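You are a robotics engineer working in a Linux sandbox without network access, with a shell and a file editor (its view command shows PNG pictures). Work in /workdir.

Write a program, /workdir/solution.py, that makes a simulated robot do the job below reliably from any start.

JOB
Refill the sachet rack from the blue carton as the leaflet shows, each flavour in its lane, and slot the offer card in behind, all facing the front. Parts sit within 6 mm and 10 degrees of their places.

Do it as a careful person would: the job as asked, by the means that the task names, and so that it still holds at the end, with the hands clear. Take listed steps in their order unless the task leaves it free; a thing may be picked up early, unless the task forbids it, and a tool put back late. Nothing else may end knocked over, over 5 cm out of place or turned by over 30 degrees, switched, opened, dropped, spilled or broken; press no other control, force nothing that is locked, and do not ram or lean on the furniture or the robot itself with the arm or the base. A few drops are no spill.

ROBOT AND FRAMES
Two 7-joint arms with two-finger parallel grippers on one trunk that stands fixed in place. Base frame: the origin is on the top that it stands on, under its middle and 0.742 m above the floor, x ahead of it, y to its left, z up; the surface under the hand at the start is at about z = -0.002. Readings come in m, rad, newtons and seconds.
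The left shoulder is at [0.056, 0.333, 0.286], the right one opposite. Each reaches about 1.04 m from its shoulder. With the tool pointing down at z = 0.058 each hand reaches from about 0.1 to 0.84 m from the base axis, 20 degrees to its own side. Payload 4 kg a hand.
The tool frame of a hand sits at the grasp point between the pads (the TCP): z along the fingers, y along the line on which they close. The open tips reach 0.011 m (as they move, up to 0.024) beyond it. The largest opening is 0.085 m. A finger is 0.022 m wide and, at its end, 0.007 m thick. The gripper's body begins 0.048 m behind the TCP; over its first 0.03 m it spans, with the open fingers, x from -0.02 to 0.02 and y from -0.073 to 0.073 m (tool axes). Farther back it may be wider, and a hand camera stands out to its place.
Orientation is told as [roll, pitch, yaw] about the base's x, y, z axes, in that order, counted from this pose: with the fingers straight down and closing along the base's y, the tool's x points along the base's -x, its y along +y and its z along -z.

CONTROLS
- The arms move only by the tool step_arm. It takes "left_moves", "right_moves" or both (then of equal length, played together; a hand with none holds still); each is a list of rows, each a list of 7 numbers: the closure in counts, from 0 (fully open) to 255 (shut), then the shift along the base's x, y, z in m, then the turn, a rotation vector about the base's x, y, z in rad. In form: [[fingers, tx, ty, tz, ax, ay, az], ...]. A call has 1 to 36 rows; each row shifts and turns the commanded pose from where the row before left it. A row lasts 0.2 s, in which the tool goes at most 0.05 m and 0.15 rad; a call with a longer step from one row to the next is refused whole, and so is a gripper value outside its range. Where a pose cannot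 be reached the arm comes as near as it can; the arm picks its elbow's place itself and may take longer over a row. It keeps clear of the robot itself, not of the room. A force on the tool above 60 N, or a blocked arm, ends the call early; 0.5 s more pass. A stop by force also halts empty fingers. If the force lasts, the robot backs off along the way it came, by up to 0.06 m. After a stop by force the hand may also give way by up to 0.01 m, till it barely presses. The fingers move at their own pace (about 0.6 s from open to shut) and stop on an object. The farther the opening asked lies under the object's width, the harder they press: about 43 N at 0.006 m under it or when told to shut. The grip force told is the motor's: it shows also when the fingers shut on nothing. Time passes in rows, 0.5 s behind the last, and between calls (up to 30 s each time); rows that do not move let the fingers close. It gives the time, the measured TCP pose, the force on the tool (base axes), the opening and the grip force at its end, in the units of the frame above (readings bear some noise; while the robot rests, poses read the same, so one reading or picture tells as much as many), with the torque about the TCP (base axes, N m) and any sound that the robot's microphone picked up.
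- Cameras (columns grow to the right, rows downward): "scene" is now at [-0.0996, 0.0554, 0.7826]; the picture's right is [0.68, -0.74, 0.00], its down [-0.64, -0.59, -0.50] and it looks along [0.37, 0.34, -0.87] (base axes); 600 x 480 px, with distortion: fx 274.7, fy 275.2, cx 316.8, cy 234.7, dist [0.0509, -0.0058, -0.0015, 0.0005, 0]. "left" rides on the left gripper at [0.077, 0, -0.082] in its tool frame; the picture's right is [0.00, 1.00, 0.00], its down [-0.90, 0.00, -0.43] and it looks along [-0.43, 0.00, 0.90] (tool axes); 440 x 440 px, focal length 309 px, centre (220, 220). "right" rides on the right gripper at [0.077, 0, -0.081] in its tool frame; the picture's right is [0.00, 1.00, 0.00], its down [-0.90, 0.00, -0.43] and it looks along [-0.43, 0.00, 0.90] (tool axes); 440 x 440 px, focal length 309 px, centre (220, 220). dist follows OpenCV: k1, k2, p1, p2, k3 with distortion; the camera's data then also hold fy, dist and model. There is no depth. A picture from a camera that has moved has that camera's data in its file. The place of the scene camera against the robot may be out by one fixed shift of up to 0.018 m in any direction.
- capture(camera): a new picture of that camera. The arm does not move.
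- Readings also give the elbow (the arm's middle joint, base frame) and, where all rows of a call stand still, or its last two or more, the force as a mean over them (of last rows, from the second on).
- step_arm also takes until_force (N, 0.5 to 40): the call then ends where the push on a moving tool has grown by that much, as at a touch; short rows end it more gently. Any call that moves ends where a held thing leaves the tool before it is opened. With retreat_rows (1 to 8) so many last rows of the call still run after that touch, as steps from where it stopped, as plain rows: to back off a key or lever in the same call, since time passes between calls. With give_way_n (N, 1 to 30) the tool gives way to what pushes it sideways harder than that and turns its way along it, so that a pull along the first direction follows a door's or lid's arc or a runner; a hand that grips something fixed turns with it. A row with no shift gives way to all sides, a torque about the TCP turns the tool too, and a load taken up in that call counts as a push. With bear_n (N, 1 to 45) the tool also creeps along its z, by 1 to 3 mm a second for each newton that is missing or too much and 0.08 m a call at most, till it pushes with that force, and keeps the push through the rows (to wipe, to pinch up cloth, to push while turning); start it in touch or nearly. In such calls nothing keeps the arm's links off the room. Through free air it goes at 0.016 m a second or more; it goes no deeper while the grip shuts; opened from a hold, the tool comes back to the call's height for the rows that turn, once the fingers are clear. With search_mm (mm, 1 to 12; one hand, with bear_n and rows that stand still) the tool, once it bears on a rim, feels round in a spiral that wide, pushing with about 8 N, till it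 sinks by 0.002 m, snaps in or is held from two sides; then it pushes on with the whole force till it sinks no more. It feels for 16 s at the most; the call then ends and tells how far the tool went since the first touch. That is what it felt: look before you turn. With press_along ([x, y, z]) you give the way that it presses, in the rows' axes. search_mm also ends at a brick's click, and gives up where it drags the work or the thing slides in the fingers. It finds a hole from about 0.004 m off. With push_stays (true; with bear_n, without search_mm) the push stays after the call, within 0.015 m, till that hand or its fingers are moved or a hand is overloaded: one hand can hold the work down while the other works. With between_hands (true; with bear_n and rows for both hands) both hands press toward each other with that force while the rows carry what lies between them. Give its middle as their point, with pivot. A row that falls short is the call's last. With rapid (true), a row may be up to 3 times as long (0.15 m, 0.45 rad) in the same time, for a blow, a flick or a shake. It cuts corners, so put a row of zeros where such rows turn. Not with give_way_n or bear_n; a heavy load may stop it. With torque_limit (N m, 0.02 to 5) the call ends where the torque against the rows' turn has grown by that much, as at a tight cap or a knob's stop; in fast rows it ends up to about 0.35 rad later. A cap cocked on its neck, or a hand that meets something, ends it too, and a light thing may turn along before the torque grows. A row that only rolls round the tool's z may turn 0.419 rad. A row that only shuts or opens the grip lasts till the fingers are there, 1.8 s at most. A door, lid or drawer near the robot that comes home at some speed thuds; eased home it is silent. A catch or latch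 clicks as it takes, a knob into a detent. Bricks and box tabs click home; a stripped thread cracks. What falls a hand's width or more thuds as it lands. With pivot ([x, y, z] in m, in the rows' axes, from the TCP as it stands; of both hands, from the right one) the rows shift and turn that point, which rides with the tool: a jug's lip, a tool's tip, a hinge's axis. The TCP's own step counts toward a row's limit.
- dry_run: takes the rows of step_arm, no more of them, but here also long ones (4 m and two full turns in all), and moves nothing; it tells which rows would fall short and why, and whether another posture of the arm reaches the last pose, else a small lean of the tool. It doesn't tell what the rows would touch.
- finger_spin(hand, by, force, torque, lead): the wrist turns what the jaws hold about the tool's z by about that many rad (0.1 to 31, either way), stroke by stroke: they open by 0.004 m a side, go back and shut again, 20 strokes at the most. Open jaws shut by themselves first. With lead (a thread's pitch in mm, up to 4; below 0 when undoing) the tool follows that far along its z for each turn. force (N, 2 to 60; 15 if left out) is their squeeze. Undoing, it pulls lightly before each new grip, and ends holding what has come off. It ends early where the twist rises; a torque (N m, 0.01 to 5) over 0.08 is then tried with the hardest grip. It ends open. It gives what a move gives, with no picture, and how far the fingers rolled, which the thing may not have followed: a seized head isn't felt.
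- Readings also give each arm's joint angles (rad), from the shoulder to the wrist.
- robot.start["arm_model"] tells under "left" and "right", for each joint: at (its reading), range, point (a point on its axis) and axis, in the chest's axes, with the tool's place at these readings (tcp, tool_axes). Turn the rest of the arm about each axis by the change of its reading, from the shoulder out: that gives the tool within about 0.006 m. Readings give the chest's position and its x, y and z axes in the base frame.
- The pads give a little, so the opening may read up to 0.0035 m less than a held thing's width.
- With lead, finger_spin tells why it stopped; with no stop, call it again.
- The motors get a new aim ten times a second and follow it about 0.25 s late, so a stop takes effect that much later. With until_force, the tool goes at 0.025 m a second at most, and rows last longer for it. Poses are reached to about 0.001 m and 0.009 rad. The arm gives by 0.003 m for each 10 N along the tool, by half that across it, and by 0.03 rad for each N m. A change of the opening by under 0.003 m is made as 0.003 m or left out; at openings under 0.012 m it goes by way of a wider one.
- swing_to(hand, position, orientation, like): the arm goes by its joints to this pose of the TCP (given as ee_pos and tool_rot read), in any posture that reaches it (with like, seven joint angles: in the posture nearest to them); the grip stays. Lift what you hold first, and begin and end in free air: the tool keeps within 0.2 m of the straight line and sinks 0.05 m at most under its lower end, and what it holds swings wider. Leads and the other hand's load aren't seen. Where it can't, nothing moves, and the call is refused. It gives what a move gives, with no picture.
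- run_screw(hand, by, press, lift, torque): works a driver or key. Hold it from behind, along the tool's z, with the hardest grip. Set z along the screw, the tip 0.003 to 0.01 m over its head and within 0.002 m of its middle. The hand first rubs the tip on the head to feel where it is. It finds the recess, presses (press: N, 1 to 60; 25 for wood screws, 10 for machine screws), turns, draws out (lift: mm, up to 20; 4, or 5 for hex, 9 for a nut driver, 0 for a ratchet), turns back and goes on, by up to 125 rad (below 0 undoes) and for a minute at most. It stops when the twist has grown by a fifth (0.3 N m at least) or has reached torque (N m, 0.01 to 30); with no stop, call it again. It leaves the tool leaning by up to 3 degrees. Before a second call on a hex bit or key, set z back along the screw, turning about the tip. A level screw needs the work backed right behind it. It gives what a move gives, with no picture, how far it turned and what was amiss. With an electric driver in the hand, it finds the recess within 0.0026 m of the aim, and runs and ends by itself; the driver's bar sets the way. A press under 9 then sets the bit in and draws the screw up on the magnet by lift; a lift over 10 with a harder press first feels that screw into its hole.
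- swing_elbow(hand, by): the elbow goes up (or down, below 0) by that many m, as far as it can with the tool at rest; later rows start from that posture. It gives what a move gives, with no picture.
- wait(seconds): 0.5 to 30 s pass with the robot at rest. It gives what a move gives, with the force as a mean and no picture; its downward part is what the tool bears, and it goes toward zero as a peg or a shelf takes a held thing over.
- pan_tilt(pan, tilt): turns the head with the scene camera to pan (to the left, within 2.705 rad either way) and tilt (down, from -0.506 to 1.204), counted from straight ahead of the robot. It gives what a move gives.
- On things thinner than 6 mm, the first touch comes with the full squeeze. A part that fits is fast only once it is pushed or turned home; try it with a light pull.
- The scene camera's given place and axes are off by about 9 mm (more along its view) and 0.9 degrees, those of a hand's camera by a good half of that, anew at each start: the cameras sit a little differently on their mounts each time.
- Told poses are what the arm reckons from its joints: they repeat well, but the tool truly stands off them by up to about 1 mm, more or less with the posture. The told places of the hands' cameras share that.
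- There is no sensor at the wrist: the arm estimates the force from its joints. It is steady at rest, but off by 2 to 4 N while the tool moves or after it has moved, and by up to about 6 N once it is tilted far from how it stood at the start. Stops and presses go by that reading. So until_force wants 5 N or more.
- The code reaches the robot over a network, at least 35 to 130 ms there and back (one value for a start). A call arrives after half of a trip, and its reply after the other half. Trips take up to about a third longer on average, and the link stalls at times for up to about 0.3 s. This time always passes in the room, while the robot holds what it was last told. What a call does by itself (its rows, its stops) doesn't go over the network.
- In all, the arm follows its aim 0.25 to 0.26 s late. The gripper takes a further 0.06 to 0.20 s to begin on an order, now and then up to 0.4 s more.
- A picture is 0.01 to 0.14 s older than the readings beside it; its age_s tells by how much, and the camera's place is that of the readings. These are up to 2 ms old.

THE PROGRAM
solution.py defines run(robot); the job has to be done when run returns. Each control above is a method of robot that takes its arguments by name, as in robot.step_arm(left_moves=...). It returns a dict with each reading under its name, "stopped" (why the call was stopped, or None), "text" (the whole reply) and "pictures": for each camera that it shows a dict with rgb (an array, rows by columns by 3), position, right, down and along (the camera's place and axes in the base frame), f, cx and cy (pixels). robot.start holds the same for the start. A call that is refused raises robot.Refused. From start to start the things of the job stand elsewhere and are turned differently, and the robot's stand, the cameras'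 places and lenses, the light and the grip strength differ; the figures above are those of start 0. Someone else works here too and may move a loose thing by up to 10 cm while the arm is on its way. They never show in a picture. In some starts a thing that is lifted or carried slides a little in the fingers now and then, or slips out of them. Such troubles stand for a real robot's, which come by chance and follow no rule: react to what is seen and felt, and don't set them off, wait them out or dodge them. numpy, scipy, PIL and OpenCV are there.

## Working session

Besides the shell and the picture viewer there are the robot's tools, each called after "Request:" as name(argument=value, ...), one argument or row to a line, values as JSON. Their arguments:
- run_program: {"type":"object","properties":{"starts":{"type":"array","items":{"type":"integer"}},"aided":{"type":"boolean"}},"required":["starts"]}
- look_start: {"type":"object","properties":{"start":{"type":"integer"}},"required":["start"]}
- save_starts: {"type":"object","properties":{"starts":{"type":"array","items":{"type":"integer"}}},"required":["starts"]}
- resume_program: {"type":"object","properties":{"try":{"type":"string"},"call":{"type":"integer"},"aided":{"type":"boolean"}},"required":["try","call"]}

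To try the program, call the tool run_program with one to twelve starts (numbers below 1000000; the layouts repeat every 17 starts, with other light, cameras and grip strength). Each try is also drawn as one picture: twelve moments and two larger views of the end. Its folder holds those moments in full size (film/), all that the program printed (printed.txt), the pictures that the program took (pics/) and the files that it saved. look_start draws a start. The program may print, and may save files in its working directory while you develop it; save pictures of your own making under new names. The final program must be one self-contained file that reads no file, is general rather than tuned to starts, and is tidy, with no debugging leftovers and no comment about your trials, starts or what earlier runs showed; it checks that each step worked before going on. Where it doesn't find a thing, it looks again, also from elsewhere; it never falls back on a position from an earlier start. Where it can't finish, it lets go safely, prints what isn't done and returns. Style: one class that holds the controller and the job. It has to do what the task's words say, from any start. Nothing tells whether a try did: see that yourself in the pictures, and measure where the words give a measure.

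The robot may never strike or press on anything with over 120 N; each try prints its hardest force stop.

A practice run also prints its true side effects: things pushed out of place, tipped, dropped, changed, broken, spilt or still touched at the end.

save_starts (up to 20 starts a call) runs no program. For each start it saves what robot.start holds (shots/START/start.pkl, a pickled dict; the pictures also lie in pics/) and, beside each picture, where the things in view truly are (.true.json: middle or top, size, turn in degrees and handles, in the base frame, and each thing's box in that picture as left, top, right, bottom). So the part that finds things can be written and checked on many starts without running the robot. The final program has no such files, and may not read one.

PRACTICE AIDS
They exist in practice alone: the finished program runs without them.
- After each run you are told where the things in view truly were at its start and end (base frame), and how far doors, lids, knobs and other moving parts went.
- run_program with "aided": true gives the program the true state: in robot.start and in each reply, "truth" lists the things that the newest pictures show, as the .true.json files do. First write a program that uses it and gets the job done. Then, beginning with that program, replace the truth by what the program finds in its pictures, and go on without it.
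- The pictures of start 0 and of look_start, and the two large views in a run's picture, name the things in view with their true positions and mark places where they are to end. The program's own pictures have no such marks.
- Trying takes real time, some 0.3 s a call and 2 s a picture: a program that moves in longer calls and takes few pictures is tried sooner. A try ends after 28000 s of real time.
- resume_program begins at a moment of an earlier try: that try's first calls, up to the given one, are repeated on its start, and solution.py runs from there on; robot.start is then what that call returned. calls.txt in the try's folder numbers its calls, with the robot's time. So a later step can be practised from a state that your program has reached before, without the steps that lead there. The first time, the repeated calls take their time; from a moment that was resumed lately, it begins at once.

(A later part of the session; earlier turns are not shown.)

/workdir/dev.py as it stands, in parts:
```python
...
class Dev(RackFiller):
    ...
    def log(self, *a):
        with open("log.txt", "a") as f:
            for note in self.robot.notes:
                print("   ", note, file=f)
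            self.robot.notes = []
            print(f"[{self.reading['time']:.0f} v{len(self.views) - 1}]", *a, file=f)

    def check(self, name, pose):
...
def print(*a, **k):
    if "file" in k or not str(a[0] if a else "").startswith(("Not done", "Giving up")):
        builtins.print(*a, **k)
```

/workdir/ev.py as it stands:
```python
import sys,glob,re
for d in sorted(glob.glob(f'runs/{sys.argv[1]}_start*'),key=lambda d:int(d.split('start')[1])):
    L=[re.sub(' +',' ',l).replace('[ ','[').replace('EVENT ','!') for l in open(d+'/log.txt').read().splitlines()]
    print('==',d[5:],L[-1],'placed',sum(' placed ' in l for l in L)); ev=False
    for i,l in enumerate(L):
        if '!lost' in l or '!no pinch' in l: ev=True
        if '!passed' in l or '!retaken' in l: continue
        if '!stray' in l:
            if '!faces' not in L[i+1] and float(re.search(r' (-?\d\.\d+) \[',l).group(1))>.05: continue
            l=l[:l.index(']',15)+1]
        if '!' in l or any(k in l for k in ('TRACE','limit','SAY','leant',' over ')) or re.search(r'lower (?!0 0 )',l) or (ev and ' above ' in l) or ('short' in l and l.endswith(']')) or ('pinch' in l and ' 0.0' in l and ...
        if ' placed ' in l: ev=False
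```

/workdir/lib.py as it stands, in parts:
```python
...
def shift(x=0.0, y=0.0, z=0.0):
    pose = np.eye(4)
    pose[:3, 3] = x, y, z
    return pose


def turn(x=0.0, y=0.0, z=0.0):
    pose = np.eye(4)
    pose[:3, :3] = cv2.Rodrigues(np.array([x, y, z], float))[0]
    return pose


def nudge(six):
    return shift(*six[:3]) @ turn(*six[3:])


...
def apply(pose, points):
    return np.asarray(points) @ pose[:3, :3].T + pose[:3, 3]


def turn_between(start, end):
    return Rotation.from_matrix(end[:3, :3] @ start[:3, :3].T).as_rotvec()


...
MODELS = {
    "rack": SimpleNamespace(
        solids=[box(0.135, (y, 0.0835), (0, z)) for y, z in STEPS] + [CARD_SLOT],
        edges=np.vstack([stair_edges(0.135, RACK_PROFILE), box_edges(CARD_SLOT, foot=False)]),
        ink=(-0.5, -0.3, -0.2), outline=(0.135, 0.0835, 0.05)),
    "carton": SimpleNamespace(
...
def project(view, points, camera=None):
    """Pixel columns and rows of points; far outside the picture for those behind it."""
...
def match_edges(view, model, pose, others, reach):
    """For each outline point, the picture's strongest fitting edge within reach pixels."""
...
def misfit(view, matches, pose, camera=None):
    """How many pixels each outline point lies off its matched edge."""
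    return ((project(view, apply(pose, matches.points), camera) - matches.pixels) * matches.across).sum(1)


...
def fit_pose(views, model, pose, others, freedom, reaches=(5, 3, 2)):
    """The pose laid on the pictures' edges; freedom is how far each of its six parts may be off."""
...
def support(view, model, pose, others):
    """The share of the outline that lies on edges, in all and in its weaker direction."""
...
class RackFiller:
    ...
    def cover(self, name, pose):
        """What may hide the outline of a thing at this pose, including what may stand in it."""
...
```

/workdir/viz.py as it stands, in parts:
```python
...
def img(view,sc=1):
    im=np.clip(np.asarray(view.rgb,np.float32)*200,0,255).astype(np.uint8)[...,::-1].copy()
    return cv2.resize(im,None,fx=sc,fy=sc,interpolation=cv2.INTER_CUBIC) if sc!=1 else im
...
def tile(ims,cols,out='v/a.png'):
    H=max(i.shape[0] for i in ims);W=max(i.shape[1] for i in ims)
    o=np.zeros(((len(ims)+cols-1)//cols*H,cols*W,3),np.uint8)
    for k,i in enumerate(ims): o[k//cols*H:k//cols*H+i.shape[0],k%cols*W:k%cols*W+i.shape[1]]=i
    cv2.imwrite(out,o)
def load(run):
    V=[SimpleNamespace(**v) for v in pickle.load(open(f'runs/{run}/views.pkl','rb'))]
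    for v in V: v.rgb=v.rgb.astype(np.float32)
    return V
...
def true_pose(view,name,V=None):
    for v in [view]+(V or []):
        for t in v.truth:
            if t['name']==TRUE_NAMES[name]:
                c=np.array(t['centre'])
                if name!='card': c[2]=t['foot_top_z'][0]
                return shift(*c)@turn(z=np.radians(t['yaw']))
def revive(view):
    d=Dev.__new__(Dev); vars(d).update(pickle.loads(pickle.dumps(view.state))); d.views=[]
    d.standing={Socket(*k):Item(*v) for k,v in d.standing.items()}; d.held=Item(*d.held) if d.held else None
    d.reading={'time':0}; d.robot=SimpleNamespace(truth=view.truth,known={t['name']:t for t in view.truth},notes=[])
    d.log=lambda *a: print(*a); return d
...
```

Request:
run_program(
  starts=[8,12,1,9,10],
  aided=true,
)

```text
start 8: the program ran to its end; ended at 275 s after 132 calls; force stops 0; side effects: none; picture: runs/021_start8/film.png
truly, at the start (base frame, m): sachet rack middle [0.326, 0.389, 0.056], turned -152.0 degrees; corn cracker sachet middle [0.398, 0.732, 0.06], turned -127.0 degrees; lime biscuit sachet middle [0.346, 0.664, 0.06], turned -127.0 degrees; sea salt cracker sachet middle [0.429, 0.708, 0.06], turned 53.0 degrees; lime biscuit sachet middle [0.461, 0.684, 0.06], turned -127.0 degrees; corn cracker sachet middle [0.409, 0.615, 0.06], turned 53.0 degrees; sea salt cracker sachet middle [0.441, 0.591, 0.06], turned -127.0 degrees; sea salt cracker sachet middle [0.525, 0.635, 0.06], turned -127.0 degrees; corn cracker sachet middle [0.473, 0.567, 0.06], turned -127.0 degrees; lime biscuit sachet middle [0.557, 0.611, 0.06], turned 53.0 degrees; offer card middle [0.14, 0.148, 0.101], turned -137.0 degrees; sachet rack leaflet middle [0.567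, 0.141, 0.127], turned -147.0 degrees; plum cracker sachet middle [0.377, 0.639, 0.06], turned -127.0 degrees; card holder middle [0.138, 0.15, 0.01], turned -137.0 degrees; blue refill carton middle [0.451, 0.637, 0.026], turned -127.0 degrees; plum cracker sachet middle [0.493, 0.659, 0.06], turned -127.0 degrees
truly, at the end (base frame, m): sachet rack middle [0.326, 0.389, 0.056], turned -152.0 degrees; corn cracker sachet middle [0.398, 0.732, 0.06], turned -127.0 degrees; lime biscuit sachet middle [0.345, 0.664, 0.06], turned -127.0 degrees; sea salt cracker sachet middle [0.266, 0.317, 0.126], turned -152.0 degrees; lime biscuit sachet middle [0.461, 0.684, 0.06], turned -127.0 degrees; corn cracker sachet middle [0.555, 0.502, 0.003], turned 139.0 degrees; sea salt cracker sachet middle [0.442, 0.59, 0.06], turned -127.0 degrees; sea salt cracker sachet middle [0.525, 0.635, 0.06], turned -127.0 degrees; corn cracker sachet middle [0.473, 0.567, 0.06], turned -127.0 degrees; lime biscuit sachet middle [0.556, 0.611, 0.06], turned 53.0 degrees; offer card middle [0.14, 0.148, 0.101], turned -137.0 degrees; plum cracker sachet middle [0.377, 0.639, 0.06], turned -127.0 degrees; plum cracker sachet middle [0.493, 0.659, 0.06], turned -127.0 degrees; blue refill carton middle [0.451, 0.637, 0.026], turned -127.0 degrees

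start 12: the program ran to its end; ended at 744 s after 405 calls; force stops 0; side effects: none; picture: runs/021_start12/film.png
truly, at the start (base frame, m): sachet rack middle [0.336, 0.339, 0.06], turned -134.0 degrees; corn cracker sachet middle [0.558, 0.612, 0.065], turned -147.0 degrees; lime biscuit sachet middle [0.486, 0.565, 0.065], turned -147.0 degrees; sea salt cracker sachet middle [0.58, 0.578, 0.065], turned 33.0 degrees; lime biscuit sachet middle [0.602, 0.545, 0.065], turned -147.0 degrees; corn cracker sachet middle [0.53, 0.498, 0.065], turned 33.0 degrees; sea salt cracker sachet middle [0.552, 0.465, 0.065], turned -147.0 degrees; sea salt cracker sachet middle [0.645, 0.478, 0.065], turned -147.0 degrees; corn cracker sachet middle [0.573, 0.431, 0.065], turned -147.0 degrees; lime biscuit sachet middle [0.667, 0.444, 0.065], turned 33.0 degrees; offer card middle [0.075, 0.177, 0.105], turned -145.0 degrees; plum cracker sachet middle [0.508, 0.532, 0.065], turned -147.0 degrees; sachet rack leaflet middle [0.598, 0.077, 0.132], turned -153.0 degrees; plum cracker sachet middle [0.624, 0.511, 0.065], turned -147.0 degrees; blue refill carton middle [0.577, 0.505, 0.03], turned -147.0 degrees; card holder middle [0.073, 0.179, 0.014], turned -145.0 degrees
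truly, at the end (base frame, m): sachet rack middle [0.336, 0.339, 0.06], turned -134.0 degrees; sea salt cracker sachet middle [0.299, 0.253, 0.131], turned -134.0 degrees; corn cracker sachet middle [0.36, 0.316, 0.131], turned -134.0 degrees; lime biscuit sachet middle [0.42, 0.379, 0.131], turned -134.0 degrees; offer card middle [0.066, 0.178, 0.117], turned -144.0 degrees; card holder middle [0.073, 0.178, 0.014], turned -144.0 degrees

start 1: the program ran to its end; ended at 590 s after 315 calls; force stops 0; side effects: none; picture: runs/021_start1/film.png
truly, at the start (base frame, m): sachet rack middle [0.296, 0.449, 0.057], turned -138.0 degrees; corn cracker sachet middle [0.415, 0.739, 0.061], turned -132.0 degrees; lime biscuit sachet middle [0.357, 0.675, 0.061], turned -132.0 degrees; sea salt cracker sachet middle [0.444, 0.712, 0.061], turned 48.0 degrees; lime biscuit sachet middle [0.474, 0.685, 0.061], turned -132.0 degrees; corn cracker sachet middle [0.416, 0.621, 0.061], turned 48.0 degrees; sea salt cracker sachet middle [0.446, 0.595, 0.061], turned -132.0 degrees; sea salt cracker sachet middle [0.533, 0.632, 0.061], turned -132.0 degrees; corn cracker sachet middle [0.476, 0.568, 0.061], turned -132.0 degrees; lime biscuit sachet middle [0.563, 0.605, 0.061], turned 48.0 degrees; offer card middle [0.117, 0.194, 0.102], turned -123.0 degrees; plum cracker sachet middle [0.387, 0.648, 0.061], turned -132.0 degrees; plum cracker sachet middle [0.504, 0.659, 0.061], turned -132.0 degrees; blue refill carton middle [0.46, 0.64, 0.027], turned -132.0 degrees; sachet rack leaflet middle [0.611, 0.242, 0.128], turned -111.0 degrees; card holder middle [0.115, 0.195, 0.011], turned -123.0 degrees
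truly, at the end (base frame, m): sachet rack middle [0.296, 0.449, 0.057], turned -138.0 degrees; corn cracker sachet middle [0.288, 0.458, 0.108], turned -138.0 degrees; lime biscuit sachet middle [0.322, 0.55, 0.087], turned -138.0 degrees; sea salt cracker sachet middle [0.252, 0.366, 0.127], turned -138.0 degrees; lime biscuit sachet middle [0.35, 0.516, 0.107], turned -138.0 degrees; corn cracker sachet middle [0.319, 0.425, 0.127], turned -138.0 degrees; sea salt cracker sachet middle [0.191, 0.433, 0.087], turned -138.0 degrees; sea salt cracker sachet middle [0.221, 0.4, 0.107], turned -138.0 degrees; corn cracker sachet middle [0.256, 0.49, 0.087], turned -138.0 degrees; lime biscuit sachet middle [0.383, 0.483, 0.127], turned -138.0 degrees; offer card middle [0.346, 0.391, 0.166], turned -138.0 degrees; plum cracker sachet middle [0.387, 0.648, 0.061], turned -132.0 degrees; sachet rack leaflet middle [0.611, 0.242, 0.128], turned -111.0 degrees; plum cracker sachet middle [0.504, 0.659, 0.061], turned -132.0 degrees; blue refill carton middle [0.46, 0.64, 0.027], turned -132.0 degrees

start 9: the program ran to its end; ended at 812 s after 402 calls; force stops 0; side effects: none; picture: runs/021_start9/film.png
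truly, at the start (base frame, m): sachet rack middle [0.267, 0.464, 0.059], turned -133.0 degrees; corn cracker sachet middle [0.369, 0.791, 0.063], turned -126.0 degrees; lime biscuit sachet middle [0.318, 0.721, 0.063], turned -126.0 degrees; sea salt cracker sachet middle [0.401, 0.767, 0.063], turned 54.0 degrees; lime biscuit sachet middle [0.433, 0.743, 0.063], turned -126.0 degrees; corn cracker sachet middle [0.382, 0.674, 0.063], turned 54.0 degrees; sea salt cracker sachet middle [0.415, 0.65, 0.063], turned -126.0 degrees; sea salt cracker sachet middle [0.498, 0.696, 0.063], turned -126.0 degrees; corn cracker sachet middle [0.447, 0.627, 0.063], turned -126.0 degrees; lime biscuit sachet middle [0.53, 0.672, 0.063], turned 54.0 degrees; offer card middle [0.116, 0.233, 0.104], turned -124.0 degrees; plum cracker sachet middle [0.35, 0.698, 0.063], turned -126.0 degrees; sachet rack leaflet middle [0.575, 0.245, 0.13], turned -128.0 degrees; plum cracker sachet middle [0.466, 0.72, 0.063], turned -126.0 degrees; blue refill carton middle [0.424, 0.697, 0.029], turned -126.0 degrees
truly, at the end (base frame, m): sachet rack middle [0.267, 0.464, 0.059], turned -133.0 degrees; corn cracker sachet middle [0.257, 0.472, 0.109], turned -133.0 degrees; lime biscuit sachet middle [0.284, 0.566, 0.089], turned -133.0 degrees; sea salt cracker sachet middle [0.231, 0.378, 0.129], turned -133.0 degrees; lime biscuit sachet middle [0.316, 0.535, 0.109], turned -133.0 degrees; corn cracker sachet middle [0.293, 0.441, 0.129], turned -133.0 degrees; sea salt cracker sachet middle [0.166, 0.439, 0.089], turned -133.0 degrees; sea salt cracker sachet middle [0.197, 0.408, 0.109], turned -133.0 degrees; corn cracker sachet middle [0.225, 0.503, 0.089], turned -133.0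 degrees; lime biscuit sachet middle [0.351, 0.506, 0.129], turned -133.0 degrees; offer card middle [0.209, 0.168, 0.016], turned -127.0 degrees; card holder middle [0.118, 0.234, 0.013], turned -124.0 degrees

start 10: the program ran to its end; ended at 838 s after 446 calls; force stops 0; side effects: none; picture: runs/021_start10/film.png
truly, at the start (base frame, m): sachet rack middle [0.429, 0.331, 0.06], turned -155.0 degrees; corn cracker sachet middle [0.585, 0.634, 0.064], turned -147.0 degrees; lime biscuit sachet middle [0.513, 0.587, 0.064], turned -147.0 degrees; sea salt cracker sachet middle [0.606, 0.601, 0.064], turned 33.0 degrees; lime biscuit sachet middle [0.628, 0.567, 0.064], turned -147.0 degrees; corn cracker sachet middle [0.556, 0.52, 0.064], turned 33.0 degrees; sea salt cracker sachet middle [0.578, 0.487, 0.064], turned -147.0 degrees; sea salt cracker sachet middle [0.672, 0.5, 0.064], turned -147.0 degrees; corn cracker sachet middle [0.6, 0.453, 0.064], turned -147.0 degrees; lime biscuit sachet middle [0.694, 0.467, 0.064], turned 33.0 degrees; offer card middle [0.123, 0.207, 0.105], turned -142.0 degrees; plum cracker sachet middle [0.534, 0.554, 0.064], turned -147.0 degrees; sachet rack leaflet middle [0.601, 0.111, 0.132], turned -129.0 degrees; blue refill carton middle [0.603, 0.527, 0.03], turned -147.0 degrees; plum cracker sachet middle [0.65, 0.534, 0.064], turned -147.0 degrees; card holder middle [0.122, 0.209, 0.014], turned -142.0 degrees
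truly, at the end (base frame, m): sachet rack middle [0.429, 0.331, 0.06], turned -155.0 degrees; corn cracker sachet middle [0.423, 0.344, 0.11], turned -155.0 degrees; lime biscuit sachet middle [0.482, 0.42, 0.09], turned -155.0 degrees; sea salt cracker sachet middle [0.364, 0.264, 0.131], turned -155.0 degrees; lime biscuit sachet middle [0.502, 0.38, 0.111], turned -155.0 degrees; corn cracker sachet middle [0.444, 0.299, 0.131], turned -155.0 degrees; sea salt cracker sachet middle [0.325, 0.346, 0.09], turned -155.0 degrees; sea salt cracker sachet middle [0.344, 0.305, 0.111], turned -155.0 degrees; corn cracker sachet middle [0.404, 0.383, 0.09], turned -155.0 degrees; lime biscuit sachet middle [0.523, 0.339, 0.131], turned -155.0 degrees; offer card middle [0.189, 0.112, 0.017], turned -145.0 degrees; card holder middle [0.122, 0.209, 0.014], turned -142.0 degrees
```

```bash
cd /workdir && python3 ev.py 021
```

```text
== 021_start1 [589 v83] END cpu 57.6 placed 9
  [132 v19] !lost [-0.299 0.06 0.261]
  [159 v29] !stray lime 0.14 [-0.303 0.063 0.07 ]
  [159 v29] !faces [-0.03 0.1 0.28 0.31] lime true-est [0.3 1.1 -3.4] yaw 1.3 tilt 0/1
  [159 v29] !stands ('carton', -0.043, 0.1) -1.0
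  [191 v31] above lime true-est [-1.1 0.1 0. ] yaw 0.1 tilt 0/0
  [298 v43] !lost [0.025 -0.058 0.263]
  [330 v53] !stray sea salt 0.2 [0.012 -0.059 0.111]
  [330 v53] !faces [-0.39 -0.18 0.21 1.04] sea true-est [1.7 1. 0.4] yaw 2.7 tilt 58/59
  [330 v53] !plan 0.034 tilt [2. 60.] [-0.026 0. 0.024]
  [358 v53] !helping [0.001 0. -0.024] [120. 67.] 0.016
  [421 v54] above sea true-est [2.4 0.7 0.6] yaw 0.1 tilt 1/0
  [437 v56] !faces [-0.61 -0.31 0.29 0.97] sea true-est [1.8 -0.5 0.6] yaw 0.2 tilt 0/0
  [453 v57] !lost [-0.205 0.009 0.261]
  [484 v67] !stray corn 0.24 [-0.215 0.031 0.068]
  [484 v67] !faces [-0.13 -0.13 0.07 0.28] corn true-est [3.3 0.2 -1.5] yaw -0.3 tilt 0/5
  [484 v67] !stands ('carton', 0.043, 0.06) 1.0
  [511 v69] above corn true-est [1.4 1. 0.4] yaw 0.3 tilt 0/0
== 021_start8 [275 v38] END cpu 39.5 placed 1
  [62 v13] !lost [-0.226 -0.165 0.26 ]
  [92 v23] !stray sea salt 0.39 [-0.262 -0.104 0.137]
  [92 v23] !faces [-0.25 -0.13 0.04 0.74] sea true-est [0.3 -0.2 0.3] yaw 0.2 tilt 90/92
  [92 v23] !plan 0.0852 tilt [17. 75.] [0. -0.005 -0.026]
  [118 v23] pinch left 0.0659 6.0 [-0. 0. 0.002]
  [122 v23] !helping [-0.013 0. -0.048] [101. 135.] 0.021
  [186 v24] above sea true-est [0.6 -1.2 0.8] yaw -0.2 tilt 0/0
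  [202 v26] !faces [-0.64 -0.13 0.11 0.94] sea true-est [-0. 0.7 1. ] yaw -0.4 tilt 0/0
  [224 v28] !lost [-0.089 0.032 0.26 ]
  [262 v38] !stray corn 0.36 [-0.255 0.01 0.009]
  [262 v38] !faces [-0.64 -0.25 0.24 0.75] corn true-est [1.1 0.3 0.2] yaw 1.2 tilt 90/91
  [262 v38] SAY a corn sachet lies where the hand cannot take it
== 021_start9 [812 v98] END cpu 64.3 placed 9
  [61 v14] !lost [-0.314 -0.109 0.238]
  [88 v24] !stray sea salt 0.09 [-0.317 -0.112 0.07 ]
  [88 v24] !faces [-0.17 0.05 0.06 0.42] sea true-est [-2.4 -1.8 -3.4] yaw 2.9 tilt 0/2
  [88 v24] !stands ('carton', -0.043, -0.06) -1.0
  [121 v26] above sea true-est [0.8 1. 1.5] yaw 0.2 tilt 0/0
  [156 v28] !lost [-0.196 -0. 0.262]
  [190 v38] !stray corn 0.56 [-0.152 0.161 0.007]
  [190 v38] !faces [-0.64 -0.32 0.25 0.74] corn true-est [-0.5 2.5 0.2] yaw 1.8 tilt 90/90
  [190 v38] !plan 0.0852 tilt [15. 105.] [0. -0.005 0.026]
  [220 v38] pinch left 0.0668 5.7 [-0.001 0. 0.002]
  [226 v38] !helping [-0.001 0. -0.048] [90. 90.] 0.015
  [291 v39] above corn true-est [0.3 1.1 -0. ] yaw 0.1 tilt 1/0
  [309 v41] !faces [-0.44 -0.09 0.27 0.55] corn true-est [-0.8 0.3 1.3] yaw 0.1 tilt 0/0
  [500 v60] !lost [-0.177 -0.058 0.26 ]
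  [511 v65] !track rack 0.44 0.12 [-0.6 -2.7 0. ] err [-0.8 -2.3 -1.8] yaw -0.11
  [532 v70] !stray lime 0.24 [-0.24 -0.145 0.088]
  [532 v70] !faces [-0.29 0.05 0.13 0.98] lime true-est [-0.5 1.1 -2.1] yaw -1.2 tilt 51/52
  [532 v70] !plan 0.034 tilt [9. 45.] [0.013 0. 0. ]
  [562 v70] !helping [-0.001 0. -0.024] [120. 75.] 0.016
  [626 v71] above lime true-est [1.5 0.6 -4.1] yaw -0.0 tilt 1/0
  [639 v73] !faces [-0.74 -0.22 0.5 0.87] lime true-est [1.1 0.3 1.3] yaw 0.1 tilt 0/0
  [658 v77] short [-0.008 0.014 0. ] [-0.01 -0.01 -0. ] [0.717, -0.485, -0.166, 2.215, -0.082, 1.426, -1.833] []
  [672 v80] !track rack 0.29 0.26 [-2. -0.5 0. ] err [-2.1 -0.1 -1.8] yaw -0.11
  [682 v80] lower 0 0.0025 0.0272 offe true-est [-0.1 -1.3 0.6] yaw 0.5 tilt 1/0
  [685 v80] lower 0 -0.0025 0.0261 offe true-est [-0.3 -1.1 0.7] yaw -0.0 tilt 0/0
  [688 v80] lower 0.0035 0 0.0246 offe true-est [-0. -1.4 0.2] yaw -0.1 tilt 0/0
  [691 v80] lower 0.0035 0.0025 0.025 offe true-est [0.2 -0.7 0.8] yaw -0.1 tilt 0/0
  [695 v80] lower 0.0035 -0.0025 0.0247 offe true-est [0.4 -1.4 1.1] yaw 0.5 tilt 0/0
  [698 v80] lower -0.0035 0 0.0242 offe true-est [0.3 -1.3 0.6] yaw 0.0 tilt 0/0
  [701 v80] lower -0.0035 0.0025 0.0246 offe true-est [0.6 -0.6 1.2] yaw -0.1 tilt 0/0
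  [704 v80] lower -0.0035 -0.0025 0.0245 offe true-est [1. -1. 1.3] yaw 0.1 tilt 0/0
  [708 v80] lower 0.007 0 0.024 offe true-est [0.8 -1.1 0.8] yaw 0.2 tilt 0/0
  [711 v80] lower -0.007 0 0.0244 offe true-est [0.5 -0.9 1.4] yaw 0.2 tilt 0/0
  [783 v91] short [-0.004 -0.018 0.006] [0.04 -0.03 0.03] [-0.572, -0.208, -1.295, 1.607, -0.407, 1.276, 0.461] []
  [784 v91] short [0.007 -0.008 0.006] [-0. -0.02 0.02] [-0.661, -0.25, -1.396, 1.564, -0.401, 1.319, 0.422] []
  [788 v92] short [-0.004 0.02 -0.011] [-0.05 -0.03 -0.04] [-0.826, -0.387, -0.37, 1.78, -0.106, 1.377, 0.077] []
  [812 v98] SAY the holder is nowhere to be seen
== 021_start10 [838 v115] END cpu 68.3 placed 9
  [69 v13] !lost [-0.179 0.034 0.262]
  [99 v23] !stray sea salt 0.16 [-0.23 0.007 0.095]
  [99 v23] !faces [-0.29 -0.08 0.14 0.91] sea true-est [-3.4 -1.6 0.3] yaw 5.3 tilt 44/47
  [99 v23] !plan 0.034 tilt [17. 30.] [0.013 0. 0. ]
   !moved blue refill carton [0.603, 0.527, 0.03] -147.0 -> [0.604, 0.525, 0.03] -147.0
  [129 v23] !helping [-0.001 0. -0.024] [105. 75.] 0.017
  [191 v24] above sea true-est [-4.4 -0.1 -0.1] yaw -0.5 tilt 2/0
  [195 v24] above sea true-est [-5.5 0.1 0.9] yaw -0.2 tilt 4/0
  [199 v24] lower 0.006 0 0.0016 sea true-est [-4.5 0.2 0.5] yaw -0.2 tilt 3/0
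  [207 v26] !faces [-0.65 -0.15 0.17 0.97] sea true-est [-1.8 -0.7 0.1] yaw -0.4 tilt 0/0
  [223 v27] !lost [-0.196 -0.11 0.261]
  [249 v37] !stray corn 0.13 [-0.198 -0.115 0.068]
  [249 v37] !faces [-0.16 -0.13 -0.06 0.19] corn true-est [-2.4 -0.3 -2.7] yaw -2.0 tilt 0/3
  [249 v37] !stands ('carton', 0.043, -0.02) -1.0
  [283 v39] above corn true-est [-0.7 0.3 0.3] yaw -0.5 tilt 1/0
  [311 v41] !lost [-0.233 0.014 0.261]
  [339 v51] !stray lime 0.16 [-0.239 0.005 0.126]
  [339 v51] !faces [-0.4 -0.15 -0.03 0.9 ] lime true-est [1. 2.1 -3.1] yaw -0.6 tilt 8/8
  [339 v51] !plan 0.034 tilt [8. 0.] [0. 0. 0.]
  [371 v51] !helping [-0.027 0. -0.024] [90. 90.] 0.015
  [435 v52] above lime true-est [-1.6 0.9 -4.5] yaw -0.3 tilt 0/0
  [447 v54] !faces [-0.61 -0.24 0.36 0.92] lime true-est [-1.8 1. 0.1] yaw -0.4 tilt 0/0
  [625 v79] !track rack 0.2 0.2 [-2.8 -0.6 0. ] err [-1.5 -0.8 -0.6] yaw 0.38
  [636 v79] lower 0 0.0025 0.0251 offe true-est [-1.3 -0.5 -0.5] yaw -0.2 tilt 1/1
  [639 v79] lower 0 -0.0025 0.0249 offe true-est [-0.7 -0.4 -0.3] yaw -0.2 tilt 1/1
  [642 v79] lower 0.0035 0 0.0248 offe true-est [-0.4 -0.9 -0.2] yaw -0.2 tilt 1/1
  [646 v79] lower 0.0035 0.0025 0.025 offe true-est [-1. -1. -0.4] yaw -0.2 tilt 1/1
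  [649 v79] lower 0.0035 -0.0025 0.0247 offe true-est [-1.2 -0.6 -0.1] yaw 0.2 tilt 2/2
  [652 v79] lower -0.0035 0 0.0248 offe true-est [-0.7 -1.1 -0.2] yaw -0.5 tilt 1/1
  [655 v79] lower -0.0035 0.0025 0.0247 offe true-est [-0.6 -0.6 -0.1] yaw -0.4 tilt 1/1
  [658 v79] lower -0.0035 -0.0025 0.0248 offe true-est [-0.9 -0.9 -0.2] yaw -0.5 tilt 1/1
  [661 v79] lower 0.007 0 0.0246 offe true-est [-0.9 -1.3 -0. ] yaw -0.5 tilt 1/1
  [664 v79] lower -0.007 0 0.0247 offe true-est [-0.8 -0.8 -0.1] yaw -0.5 tilt 1/1
  [718 v91] short [-0.004 -0.014 0. ] [0.06 -0.01 0.01] [-0.756, -0.445, -1.148, 1.611, -0.7, 1.435, 0.728] []
  [720 v91] short [-0.008 -0.013 0.001] [0.02 0.02 -0.01] [-0.785, -0.463, -1.19, 1.576, -0.661, 1.438, 0.688] []
  [725 v92] short [0.023 0.063 -0.031] [0.14 0.22 1.22] [-1.749, -0.009, -2.794, 1.55, -0.037, 1.339, -0.412] []
  [726 v92] short [0.023 0.063 -0.031] [0.14 0.22 1.22] [-1.749, -0.01, -2.796, 1.552, -0.035, 1.339, -0.414] []
  [730 v93] short [-0.011 0.018 0.001] [-0.02 -0.05 -0.02] [-1.953, 0.508, -2.431, 1.782, 0.583, 1.564, -0.829] []
  [818 v110] short [-0.011 -0.01 0.003] [0.07 -0.01 0.01] [-0.588, -0.239, -1.272, 1.611, -0.447, 1.251, 0.483] []
  [818 v110] short [-0.003 -0.005 0.002] [0.02 -0.02 -0. ] [-0.691, -0.264, -1.384, 1.56, -0.435, 1.311, 0.443] []
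  [820 v111] short [0.03 0.055 -0.039] [0.14 0.36 1.66] [-0.726, -0.278, -1.398, 1.55, -0.45, 1.339, 0.405] []
  [820 v111] short [0.03 0.055 -0.038] [0.14 0.36 1.66] [-0.726, -0.278, -1.398, 1.55, -0.45, 1.339, 0.407] []
  [822 v112] short [0.042 0.038 -0.118] [0.27 0.23 0.67] [-0.726, -0.278, -1.398, 1.55, -0.45, 1.339, 0.407] []
  [822 v112] short [0.042 0.038 -0.118] [0.27 0.23 0.67] [-0.726, -0.278, -1.398, 1.55, -0.45, 1.339, 0.407] []
  [823 v113] short [0.014 0.08 -0.118] [0.31 0.33 1.68] [-0.726, -0.278, -1.398, 1.55, -0.45, 1.339, 0.407] []
  [824 v113] short [0.014 0.08 -0.118] [0.31 0.33 1.68] [-0.726, -0.278, -1.398, 1.55, -0.45, 1.339, 0.407] []
  [828 v114] short [0.009 0.015 -0.004] [-0.01 -0.09 -0. ] [-1.093, -0.679, -1.251, 1.801, -0.639, 1.677, -0.695] []
  [836 v115] SAY the card is not in its holder
== 021_start12 [744 v101] END cpu 62.8 placed 9
  [59 v14] !lost [-0.314 0.014 0.26 ]
  [84 v24] !stray sea salt 0.09 [-0.345 0.015 0.066]
  [84 v24] !faces [-0.27 -0.1 -0.07 0.4 ] sea true-est [-2.7 3.5 0.5] yaw 4.1 tilt 3/6
  [84 v24] !stands ('carton', -0.043, -0.06) -1.0
  [116 v26] above sea true-est [0.9 -0.9 -0.2] yaw -0.2 tilt 0/0
  [144 v28] !lost [-0.204 0.031 0.262]
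  [182 v38] !stray corn 0.42 [-0.178 0.012 0.048]
  [182 v38] !faces [-0.14 -0.09 -0.02 0.35] corn true-est [-0.5 -2. 3.3] yaw 0.9 tilt 40/41
  [182 v38] !plan 0.0852 tilt [4. 45.] [0. 0.001 -0.026]
  [212 v38] pinch left 0.0659 4.7 [0. -0. 0.002]
  [217 v38] !helping [-0.012 0. -0.048] [111. 120.] 0.017
  [279 v39] above corn true-est [-0.1 0.4 2.2] yaw -0.1 tilt 1/0
  [291 v41] !faces [-0.58 0.06 0.22 0.72] corn true-est [-0.4 -0.3 0.8] yaw -0.2 tilt 0/0
  [313 v43] !lost [-0.088 0.034 0.261]
  [346 v53] !stray lime 0.18 [-0.238 0.021 0.089]
  [346 v53] !faces [-0.7 -0.44 0.58 0.81] lime true-est [-2.2 0.4 0.5] yaw -2.3 tilt 128/125
  [346 v53] !plan 0.034 tilt [12. 120.] [-0.013 0. -0.048]
  [374 v53] !helping [-0.001 0. -0. ] [120. 120.] 0.011
  [439 v54] above lime true-est [-3.2 0.1 2.1] yaw -0.3 tilt 3/0
  [452 v56] !faces [-0.7 -0.62 0.58 0.98] lime true-est [0.3 0.2 0.8] yaw -0.2 tilt 0/0
  [637 v81] !track rack 0.79 0.18 [-1.9 -1.3 0. ] err [-2.2 -1.1 -0.3] yaw 0.22
  [672 v88] !track rack 0.79 0.18 [-1.2 -0.8 0. ] err [-2.2 -1.1 -0.3] yaw 0.14
  [682 v88] lower 0 0.0025 0.0256 offe true-est [0.2 -0.9 -1.3] yaw -0.4 tilt 1/1
  [685 v88] lower 0 -0.0025 0.0256 offe true-est [0.1 -0.1 -0.3] yaw -0.4 tilt 1/1
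  [688 v88] lower 0.0035 0 0.0256 offe true-est [-0.2 -0.7 -0.3] yaw -0.4 tilt 1/1
  [691 v88] lower 0.0035 0.0025 0.025 offe true-est [0.9 -0.4 -0.7] yaw 0.1 tilt 2/1
  [694 v88] lower 0.0035 -0.0025 0.0252 offe true-est [0.8 -0.1 -0.9] yaw -0.4 tilt 1/1
  [698 v88] lower -0.0035 0 0.0248 offe true-est [0.5 -0.1 -0.5] yaw -0.4 tilt 1/1
  [701 v88] lower -0.0035 0.0025 0.0251 offe true-est [0.3 -0.4 -0.8] yaw 0.4 tilt 1/1
  [704 v88] lower -0.0035 -0.0025 0.0247 offe true-est [0.4 -0.8 -0.4] yaw 0.3 tilt 1/1
  [707 v88] lower 0.007 0 0.025 offe true-est [0.2 -0.2 -0.7] yaw 0.3 tilt 1/1
  [710 v88] lower -0.007 0 0.0249 offe true-est [0.2 0.2 -0.6] yaw 0.2 tilt 2/2
  [742 v101] SAY the card is not in its holder
```

```bash
cd /workdir && cat > t20.py <<'E'
from viz import *
import glob
ims=[]
for r,i in (('021_start10',79),('021_start9',80),('021_start12',81)):
    v=load(r)[i]; d=revive(v); im=img(v,1)
    m=match_edges(v,MODELS['rack'],d.things['rack'],d.cover('rack',d.things['rack']),2.5); good=m.found&(abs(misfit(v,m,d.things['rack']))<1.3)
    for p,g in zip(project(v,apply(d.things['rack'],m.points)),good): cv2.circle(im,tuple(np.round(p).astype(int)),1,(0,255,0) if g else (0,0,255),-1)
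    ims.append(im)
tile(ims,3)
E
python3 t20.py; for f in runs/01[4-9]*/log.txt runs/02*/log.txt; do grep -B3 "above offe" $f | grep "track rack" | head -1 | cut -d' ' -f3-7 | tr '\n' ';'; done
```

```text
track rack 0.6 1.0 [0.2;track rack 1.0 1.0 [-0.7;track rack 1.0 1.0 [-0.2;track rack 0.8 1.0 [-0.8;EVENT track rack 0.05 0.0;track rack 0.35 1.0 [-0.1;track rack 0.45 1.0 [-0.1;track rack 0.88 0.37 [-0.5;track rack 1.0 1.0 [-0.1;track rack 0.2 1.0 [-0.3;track rack 0.5 0.47 [-2.2;track rack 0.78 0.77 [-3.3;track rack 0.62 0.33 [-2.6;track rack 0.49 0.49 [-2.9;track rack 0.96 0.9 [-1.7;track rack 0.48 0.42 [-2.;track rack 0.69 0.49 [-2.3;track rack 0.49 0.48 [-2.4;track rack 0.77 0.3 [-1.8;EVENT track rack 0.74 0.18;track rack 0.48 0.3 [-3.4;EVENT track rack 0.2 0.2;EVENT track rack 0.79 0.18;EVENT track rack 0.29 0.26;
```

View /workdir/v/a.png

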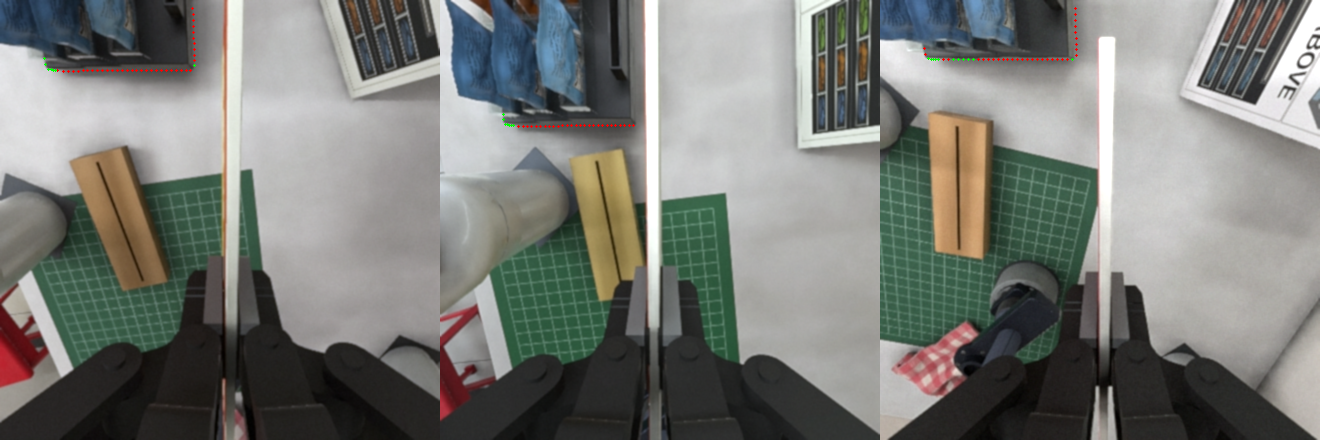

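```bash
cd /workdir && cat > t21.py <<'E'
from viz import *
import glob,re
def chk(d,name,v,p0):
    m,o=MODELS[name],d.cover(name,p0)
    p=fit_pose([v],m,p0,o,(0.003,0.003,0.002,0,0,0.01),(6,3,2))
    f=support(v,m,p,o); return f.share,f.weaker_share,norm((p-p0)[:2,3]),norm(turn_between(p0,p))
def go(r):
    V=load(r[5:]); out=[]; rng=np.random.default_rng(1)
    L=open(r+'/log.txt').read()
    for i,name in sorted(set(re.findall(r'v(\d+)\] (?:EVENT )?track (\w+)',L))):
        v=V[int(i)]
        if v.width>.06: continue
        d=revive(v); p=d.things[name]; t=true_pose(v,name)
        if t is None or norm((t-p)[:2,3])>.004: continue
        kind=name+('+'+('card' if d.held.kind=='card' else 's') if d.held else '')
        out.append((kind,0,*chk(d,name,v,p),r,i))
        for _ in range(3):
            a=rng.uniform(0,7); s=rng.uniform(.015,.1)
            out.append((kind,s,*chk(d,name,v,p@shift(s*np.cos(a),s*np.sin(a))@turn(z=rng.choice([0,rng.normal()*.15]))),r,i))
    return out
from multiprocessing import Pool
R=sum(Pool(2).map(go,[r for r in sorted(glob.glob('runs/01[679]_*')+glob.glob('runs/02[01]_*'))],1),[]); pickle.dump(R,open('T.pkl','wb'))
for k in sorted({r[0] for r in R}):
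    A=np.array([r[1:6] for r in R if r[0]==k]); T,F=A[A[:,0]==0],A[A[:,0]>0]
    print(k,len(T),'true share',np.percentile(T[:,1],[0,2,50]).round(2),'weak',np.percentile(T[:,2],[0,2,50]).round(2),'shift',np.percentile(T[:,3]*1e3,[50,98,100]).round(1),'yaw',T[:,4].max().round(3),'| missed',[(w,round(np.mean((F[:,2]>w)&(F[:,3]<.007)),3)) for w in (.3,.4,.5)])
E
time python3 t21.py
```

```text
carton 143 true share [0.53 0.65 0.92] weak [0.35 0.38 0.87] shift [0.6 3.4 4.5] yaw 0.034 | missed [(0.3, 0.019), (0.4, 0.007), (0.5, 0.0)]
holder 16 true share [0.99 0.99 1.  ] weak [0.94 0.96 1.  ] shift [0.4 0.9 0.9] yaw 0.004 | missed [(0.3, 0.0), (0.4, 0.0), (0.5, 0.0)]
rack+card 16 true share [0.65 0.67 0.89] weak [0.24 0.25 0.69] shift [ 5.  12.2 12.4] yaw 0.052 | missed [(0.3, 0.042), (0.4, 0.042), (0.5, 0.042)]
rack+s 120 true share [0.49 0.54 1.  ] weak [0.26 0.34 1.  ] shift [1.6 5.2 5.4] yaw 0.009 | missed [(0.3, 0.017), (0.4, 0.0), (0.5, 0.0)]
real	0m15.507s
user	0m27.043s
sys	0m1.676s
```

```bash
cd /workdir && sed -i 's/(0.003,0.003,0.002,0,0,0.01),(6,3,2)/(0.003,0.003,0,0,0,0.001),(5,3,2)/' t21.py && python3 t21.py && cat > t20.py <<'E'
from viz import *
R=sorted([r for r in pickle.load(open('T.pkl','rb')) if r[1]==0],key=lambda r:r[3])[:8]
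ims=[]
for r in R:
    v=load(r[6][5:])[int(r[7])]; d=revive(v); im=img(v,1); n=r[0].split('+')[0]; o=d.cover(n,d.things[n])
    P=fit_pose([v],MODELS[n],d.things[n],o,(0.003,0.003,0,0,0,0.001),(5,3,2))
    m=match_edges(v,MODELS[n],P,o,2.5); good=m.found&(abs(misfit(v,m,P))<1.3)
    for p,g in zip(project(v,apply(P,m.points)),good): cv2.circle(im,tuple(np.round(p).astype(int)),2,(0,255,0) if g else (0,0,255),-1)
    cv2.putText(im,f'{r[0]} {r[3]:.2f}',(3,430),0,.8,(0,255,255),2)
    ims.append(cv2.resize(im,None,fx=.65,fy=.65,interpolation=cv2.INTER_AREA))
tile(ims,4)
E
python3 t20.py
```

```text
carton 143 true share [0.53 0.58 0.9 ] weak [0.32 0.39 0.83] shift [0.7 3.4 4.3] yaw 0.011 | missed [(0.3, 0.009), (0.4, 0.002), (0.5, 0.0)]
holder 16 true share [0.99 0.99 1.  ] weak [0.94 0.96 1.  ] shift [0.4 0.8 0.8] yaw 0.001 | missed [(0.3, 0.0), (0.4, 0.0), (0.5, 0.0)]
rack+card 16 true share [0.2  0.2  0.79] weak [0.18 0.18 0.35] shift [2.9 4.4 4.6] yaw 0.014 | missed [(0.3, 0.042), (0.4, 0.042), (0.5, 0.042)]
rack+s 120 true share [0.47 0.53 0.99] weak [0.25 0.32 0.99] shift [1.4 2.2 2.5] yaw 0.001 | missed [(0.3, 0.017), (0.4, 0.0), (0.5, 0.0)]
```

View /workdir/v/a.png

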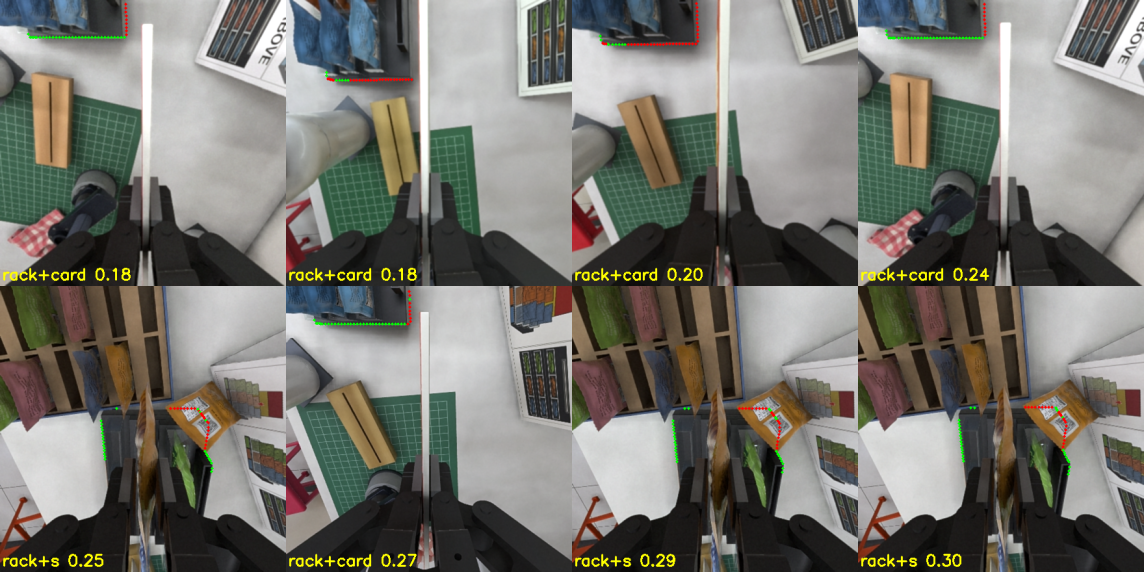

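```bash
cd /workdir && cat > t22.py <<'E'
from viz import *
for r,i in (('021_start10',79),('021_start9',80),('021_start12',81),('021_start1',80)):
    V=load(r); print(r)
    for j in range(i-6,i+4):
        if j>=len(V): break
        v=V[j]; d=revive(v); P=d.things['rack']; m=match_edges(v,MODELS['rack'],P,d.cover('rack',P),5)
        e=misfit(v,m,P); k=m.found; vert=abs(m.across[:,0])>.7
        print(' ',j,'held' if d.held else '',[(int(s.sum()),m.pixels[s].mean(0).round(),np.median(e[s]).round(1)) for s in (k&vert,k&~vert) if s.sum()>5])
E
python3 t22.py | sed 's/array//g; s/  */ /g'; cat runs/021_start10/pics/$(ls runs/021_start10/pics | grep left.json | sed -n 80p) | tr -d ' \n' | cut -c1-600
```

```text
021_start10
 73 [(17, ([207., 28.]), -1.2), (12, ([118., 34.]), -2.3)]
 74 []
 75 [(22, ([74., 56.]), -2.8), (7, ([ 18., 122.]), -1.4)]
 76 []
 77 []
 78 []
 79 held [(16, ([79., 68.]), -2.5)]
 80 [(25, ([229., 223.]), -0.5), (56, ([173., 168.]), -1.4)]
 81 [(36, ([233., 138.]), -1.0), (15, ([211., 127.]), -0.6)]
 82 [(78, ([239., 138.]), -0.8), (22, ([203., 111.]), 0.4)]
021_start9
 74 [(18, ([216., 35.]), -1.0), (18, ([124., 42.]), -2.8)]
 75 [(9, ([100., 8.]), -3.9)]
 76 [(30, ([53., 98.]), -1.9)]
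 77 []
 78 [(7, ([288., 8.]), -2.2)]
 79 [(27, ([257., 56.]), -0.6), (24, ([184., 75.]), -1.6)]
 80 held [(11, ([ 92., 122.]), -2.0)]
 81 [(31, ([198., 218.]), -0.7), (58, ([170., 176.]), -1.6)]
 82 [(27, ([234., 134.]), -1.1), (15, ([208., 90.]), 0.4)]
 83 [(46, ([235., 141.]), -1.1), (16, ([196., 73.]), 0.9)]
021_start12
 75 [(18, ([220., 35.]), -2.0), (26, ([155., 41.]), -3.9)]
 76 []
 77 [(27, ([77., 88.]), -2.8), (11, ([ 59., 132.]), -0.8)]
 78 []
 79 []
 80 []
 81 held [(32, ([116., 57.]), -1.9)]
 82 [(46, ([232., 138.]), -0.6), (24, ([190., 99.]), 0.8)]
 83 [(46, ([232., 137.]), -0.2), (23, ([193., 103.]), -0.4)]
 84 [(28, ([238., 191.]), 0.1), (58, ([195., 139.]), -0.3)]
021_start1
 74 [(17, ([217., 30.]), -0.9), (19, ([128., 35.]), -2.5)]
 75 []
 76 [(40, ([46., 95.]), -1.6)]
 77 []
 78 []
 79 []
 80 held [(32, ([115., 69.]), -2.8)]
 81 [(12, ([218., 211.]), -0.5), (56, ([171., 167.]), -1.3)]
 82 [(42, ([234., 142.]), -1.2), (13, ([211., 62.]), 0.1)]
 83 [(7, ([225., 42.]), -0.3), (22, ([196., 102.]), 0.3)]
{"position":[0.3343,0.1562,0.4248],"right":[0.4265,-0.9045,0.0012],"down":[-0.8374,-0.3944,0.3783],"along":[-0.3418,-0.1623,-0.9257],"f":308.9,"cx":220.0,"cy":220.0,"age_s":0.022}
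```

```bash
cd /workdir && ls runs | tail -3 && cat > t23.py <<'E'
from viz import *
import glob
def go(r):
    V=load(r[5:]); k=[i for i,v in enumerate(V) if v.state['lanes']][0]; d=revive(V[k]); names=('rack','carton')
    views=[v for v in V[:k] if v.hand][-11:]
    for v in views: v.camera=v.told@d.mount
    shots=[(n,v) for n in names for v in views]; f0=views[0].focal.copy(); c0=views[0].centre.copy(); out=[r[9:]]
    for extra in ((0,0,0,0),(.01,0,0,0),(0,.05,0,0),(0,0,0,.7),(.01,.05,3,.7)):
        scale=np.r_[[0.006]*3,[0.012]*3,0.01,[0.02,0.02,0.05]*2,extra[0],extra[1],extra[2],extra[2],extra[3]]
        def unpack(a):
            x=a*scale
            for v in views: v.focal=f0*(1+x[13]); v.dist=(x[14],0); v.centre=c0+x[15:17]; v.camera=v.told@d.mount@nudge(x[:6])
            return x,{n:d.things[n]@shift(a,b,x[6])@turn(z=y) for n,(a,b,y) in zip(names,x[7:13].reshape(2,3))}
        def res(a):
            x,P=unpack(a); return np.concatenate([a]+[misfit(v,m,P[n])[m.found]+x[17] for (n,v),m in zip(shots,M)])
        s=np.zeros(18)
        for _ in range(2):
            x,P=unpack(s); M=[match_edges(v,MODELS[n],P[n],d.cover(n,P[n]),3) for n,v in shots]
            s=least_squares(res,s,loss='soft_l1',f_scale=.3,max_nfev=30).x
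        x,P=unpack(s)
        out.append(f"\n   {np.median(abs(res(s))):.2f} {np.round(x[13:],3)} {d.check('rack',P['rack'])} {d.check('carton',P['carton'])}")
    return ' '.join(out)
from multiprocessing import Pool
print('\n'.join(Pool(2).map(go,sorted(glob.glob('runs/021_*'))[:4],1)))
E
python3 t23.py | sed 's/  */ /g'
```

```text
021_start12
021_start8
021_start9
start1 
 0.28 [0. 0. 0. 0. 0.] err [ 0.2 0.4 -1.3] yaw -0.12 err [-0.9 -0.3 -1.3] yaw 0.13 
 0.26 [-0.013 0. 0. 0. 0. ] err [ 0.1 0.4 -1.4] yaw -0.11 err [-1. -0.3 -1.4] yaw 0.19 
 0.28 [0. 0.004 0. 0. 0. ] err [ 0.1 0.4 -1.3] yaw -0.13 err [-0.9 -0.3 -1.3] yaw 0.14 
 0.24 [0. 0. 0. 0. 0.398] err [-0.1 0.3 -1.1] yaw -0.17 err [-0.5 -0.3 -1.1] yaw 0.14 
 0.24 [-0.008 0.001 0.716 0.866 0.287] err [-0. 0.3 -1.2] yaw -0.15 err [-0.7 -0.3 -1.2] yaw 0.20
start10 
 0.29 [0. 0. 0. 0. 0.] err [ 1.4 -0.2 -0.8] yaw 0.40 err [ 0.4 -0. -0.8] yaw 0.25 
 0.28 [-0.012 0. 0. 0. 0. ] err [ 1.4 -0.3 -0.8] yaw 0.42 err [ 0.3 -0. -0.8] yaw 0.29 
 0.29 [-0. 0.001 0. 0. 0. ] err [ 1.4 -0.2 -0.8] yaw 0.40 err [ 0.4 -0. -0.8] yaw 0.26 
 0.24 [0. 0. 0. 0. 0.367] err [ 1.2 -0.3 -0.4] yaw 0.38 err [ 0.8 0.1 -0.4] yaw 0.28 
 0.26 [-0.01 0.002 0.343 -0.138 0.23 ] err [ 1.3 -0.3 -0.6] yaw 0.39 err [ 0.5 0. -0.6] yaw 0.32
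start12 
 0.34 [0. 0. 0. 0. 0.] err [-0.1 0.3 -0.4] yaw 0.24 err [-0.7 -0.6 -0.4] yaw 0.09 
 0.31 [-0.014 0. 0. 0. 0. ] err [-0.2 0.2 -0.1] yaw 0.23 err [-0.8 -0.5 -0.1] yaw 0.11 
 0.32 [ 0. -0.005 0. 0. 0. ] err [-0. 0.3 -0.3] yaw 0.25 err [-0.7 -0.6 -0.3] yaw 0.10 
 0.30 [0. 0. 0. 0. 0.526] err [-0.3 0.1 -0. ] yaw 0.19 err [ 0. -0.6 -0. ] yaw 0.05 
 0.30 [-0.007 -0.003 1.371 1.161 0.438] err [-0.3 0.2 0.1] yaw 0.23 err [-0.2 -0.6 0.1] yaw 0.12
start8 
 0.28 [0. 0. 0. 0. 0.] err [ 0.2 0.3 -1.6] yaw 0.43 err [-1. -0.5 -1.6] yaw -0.19 
 0.25 [-0.013 0. 0. 0. 0. ] err [ 0.1 0.2 -1.9] yaw 0.45 err [-1. -0.5 -1.9] yaw -0.13 
 0.28 [-0. -0. 0. 0. 0.] err [ 0.2 0.3 -1.6] yaw 0.43 err [-1. -0.5 -1.6] yaw -0.19 
 0.27 [0. 0. 0. 0. 0.449] err [-0.1 0.1 -1.3] yaw 0.41 err [-0.4 -0.4 -1.3] yaw -0.19 
 0.24 [-0.007 -0.004 0.707 1.334 0.366] err [ 0.1 0.1 -1.5] yaw 0.42 err [-0.4 -0.5 -1.5] yaw -0.14
```

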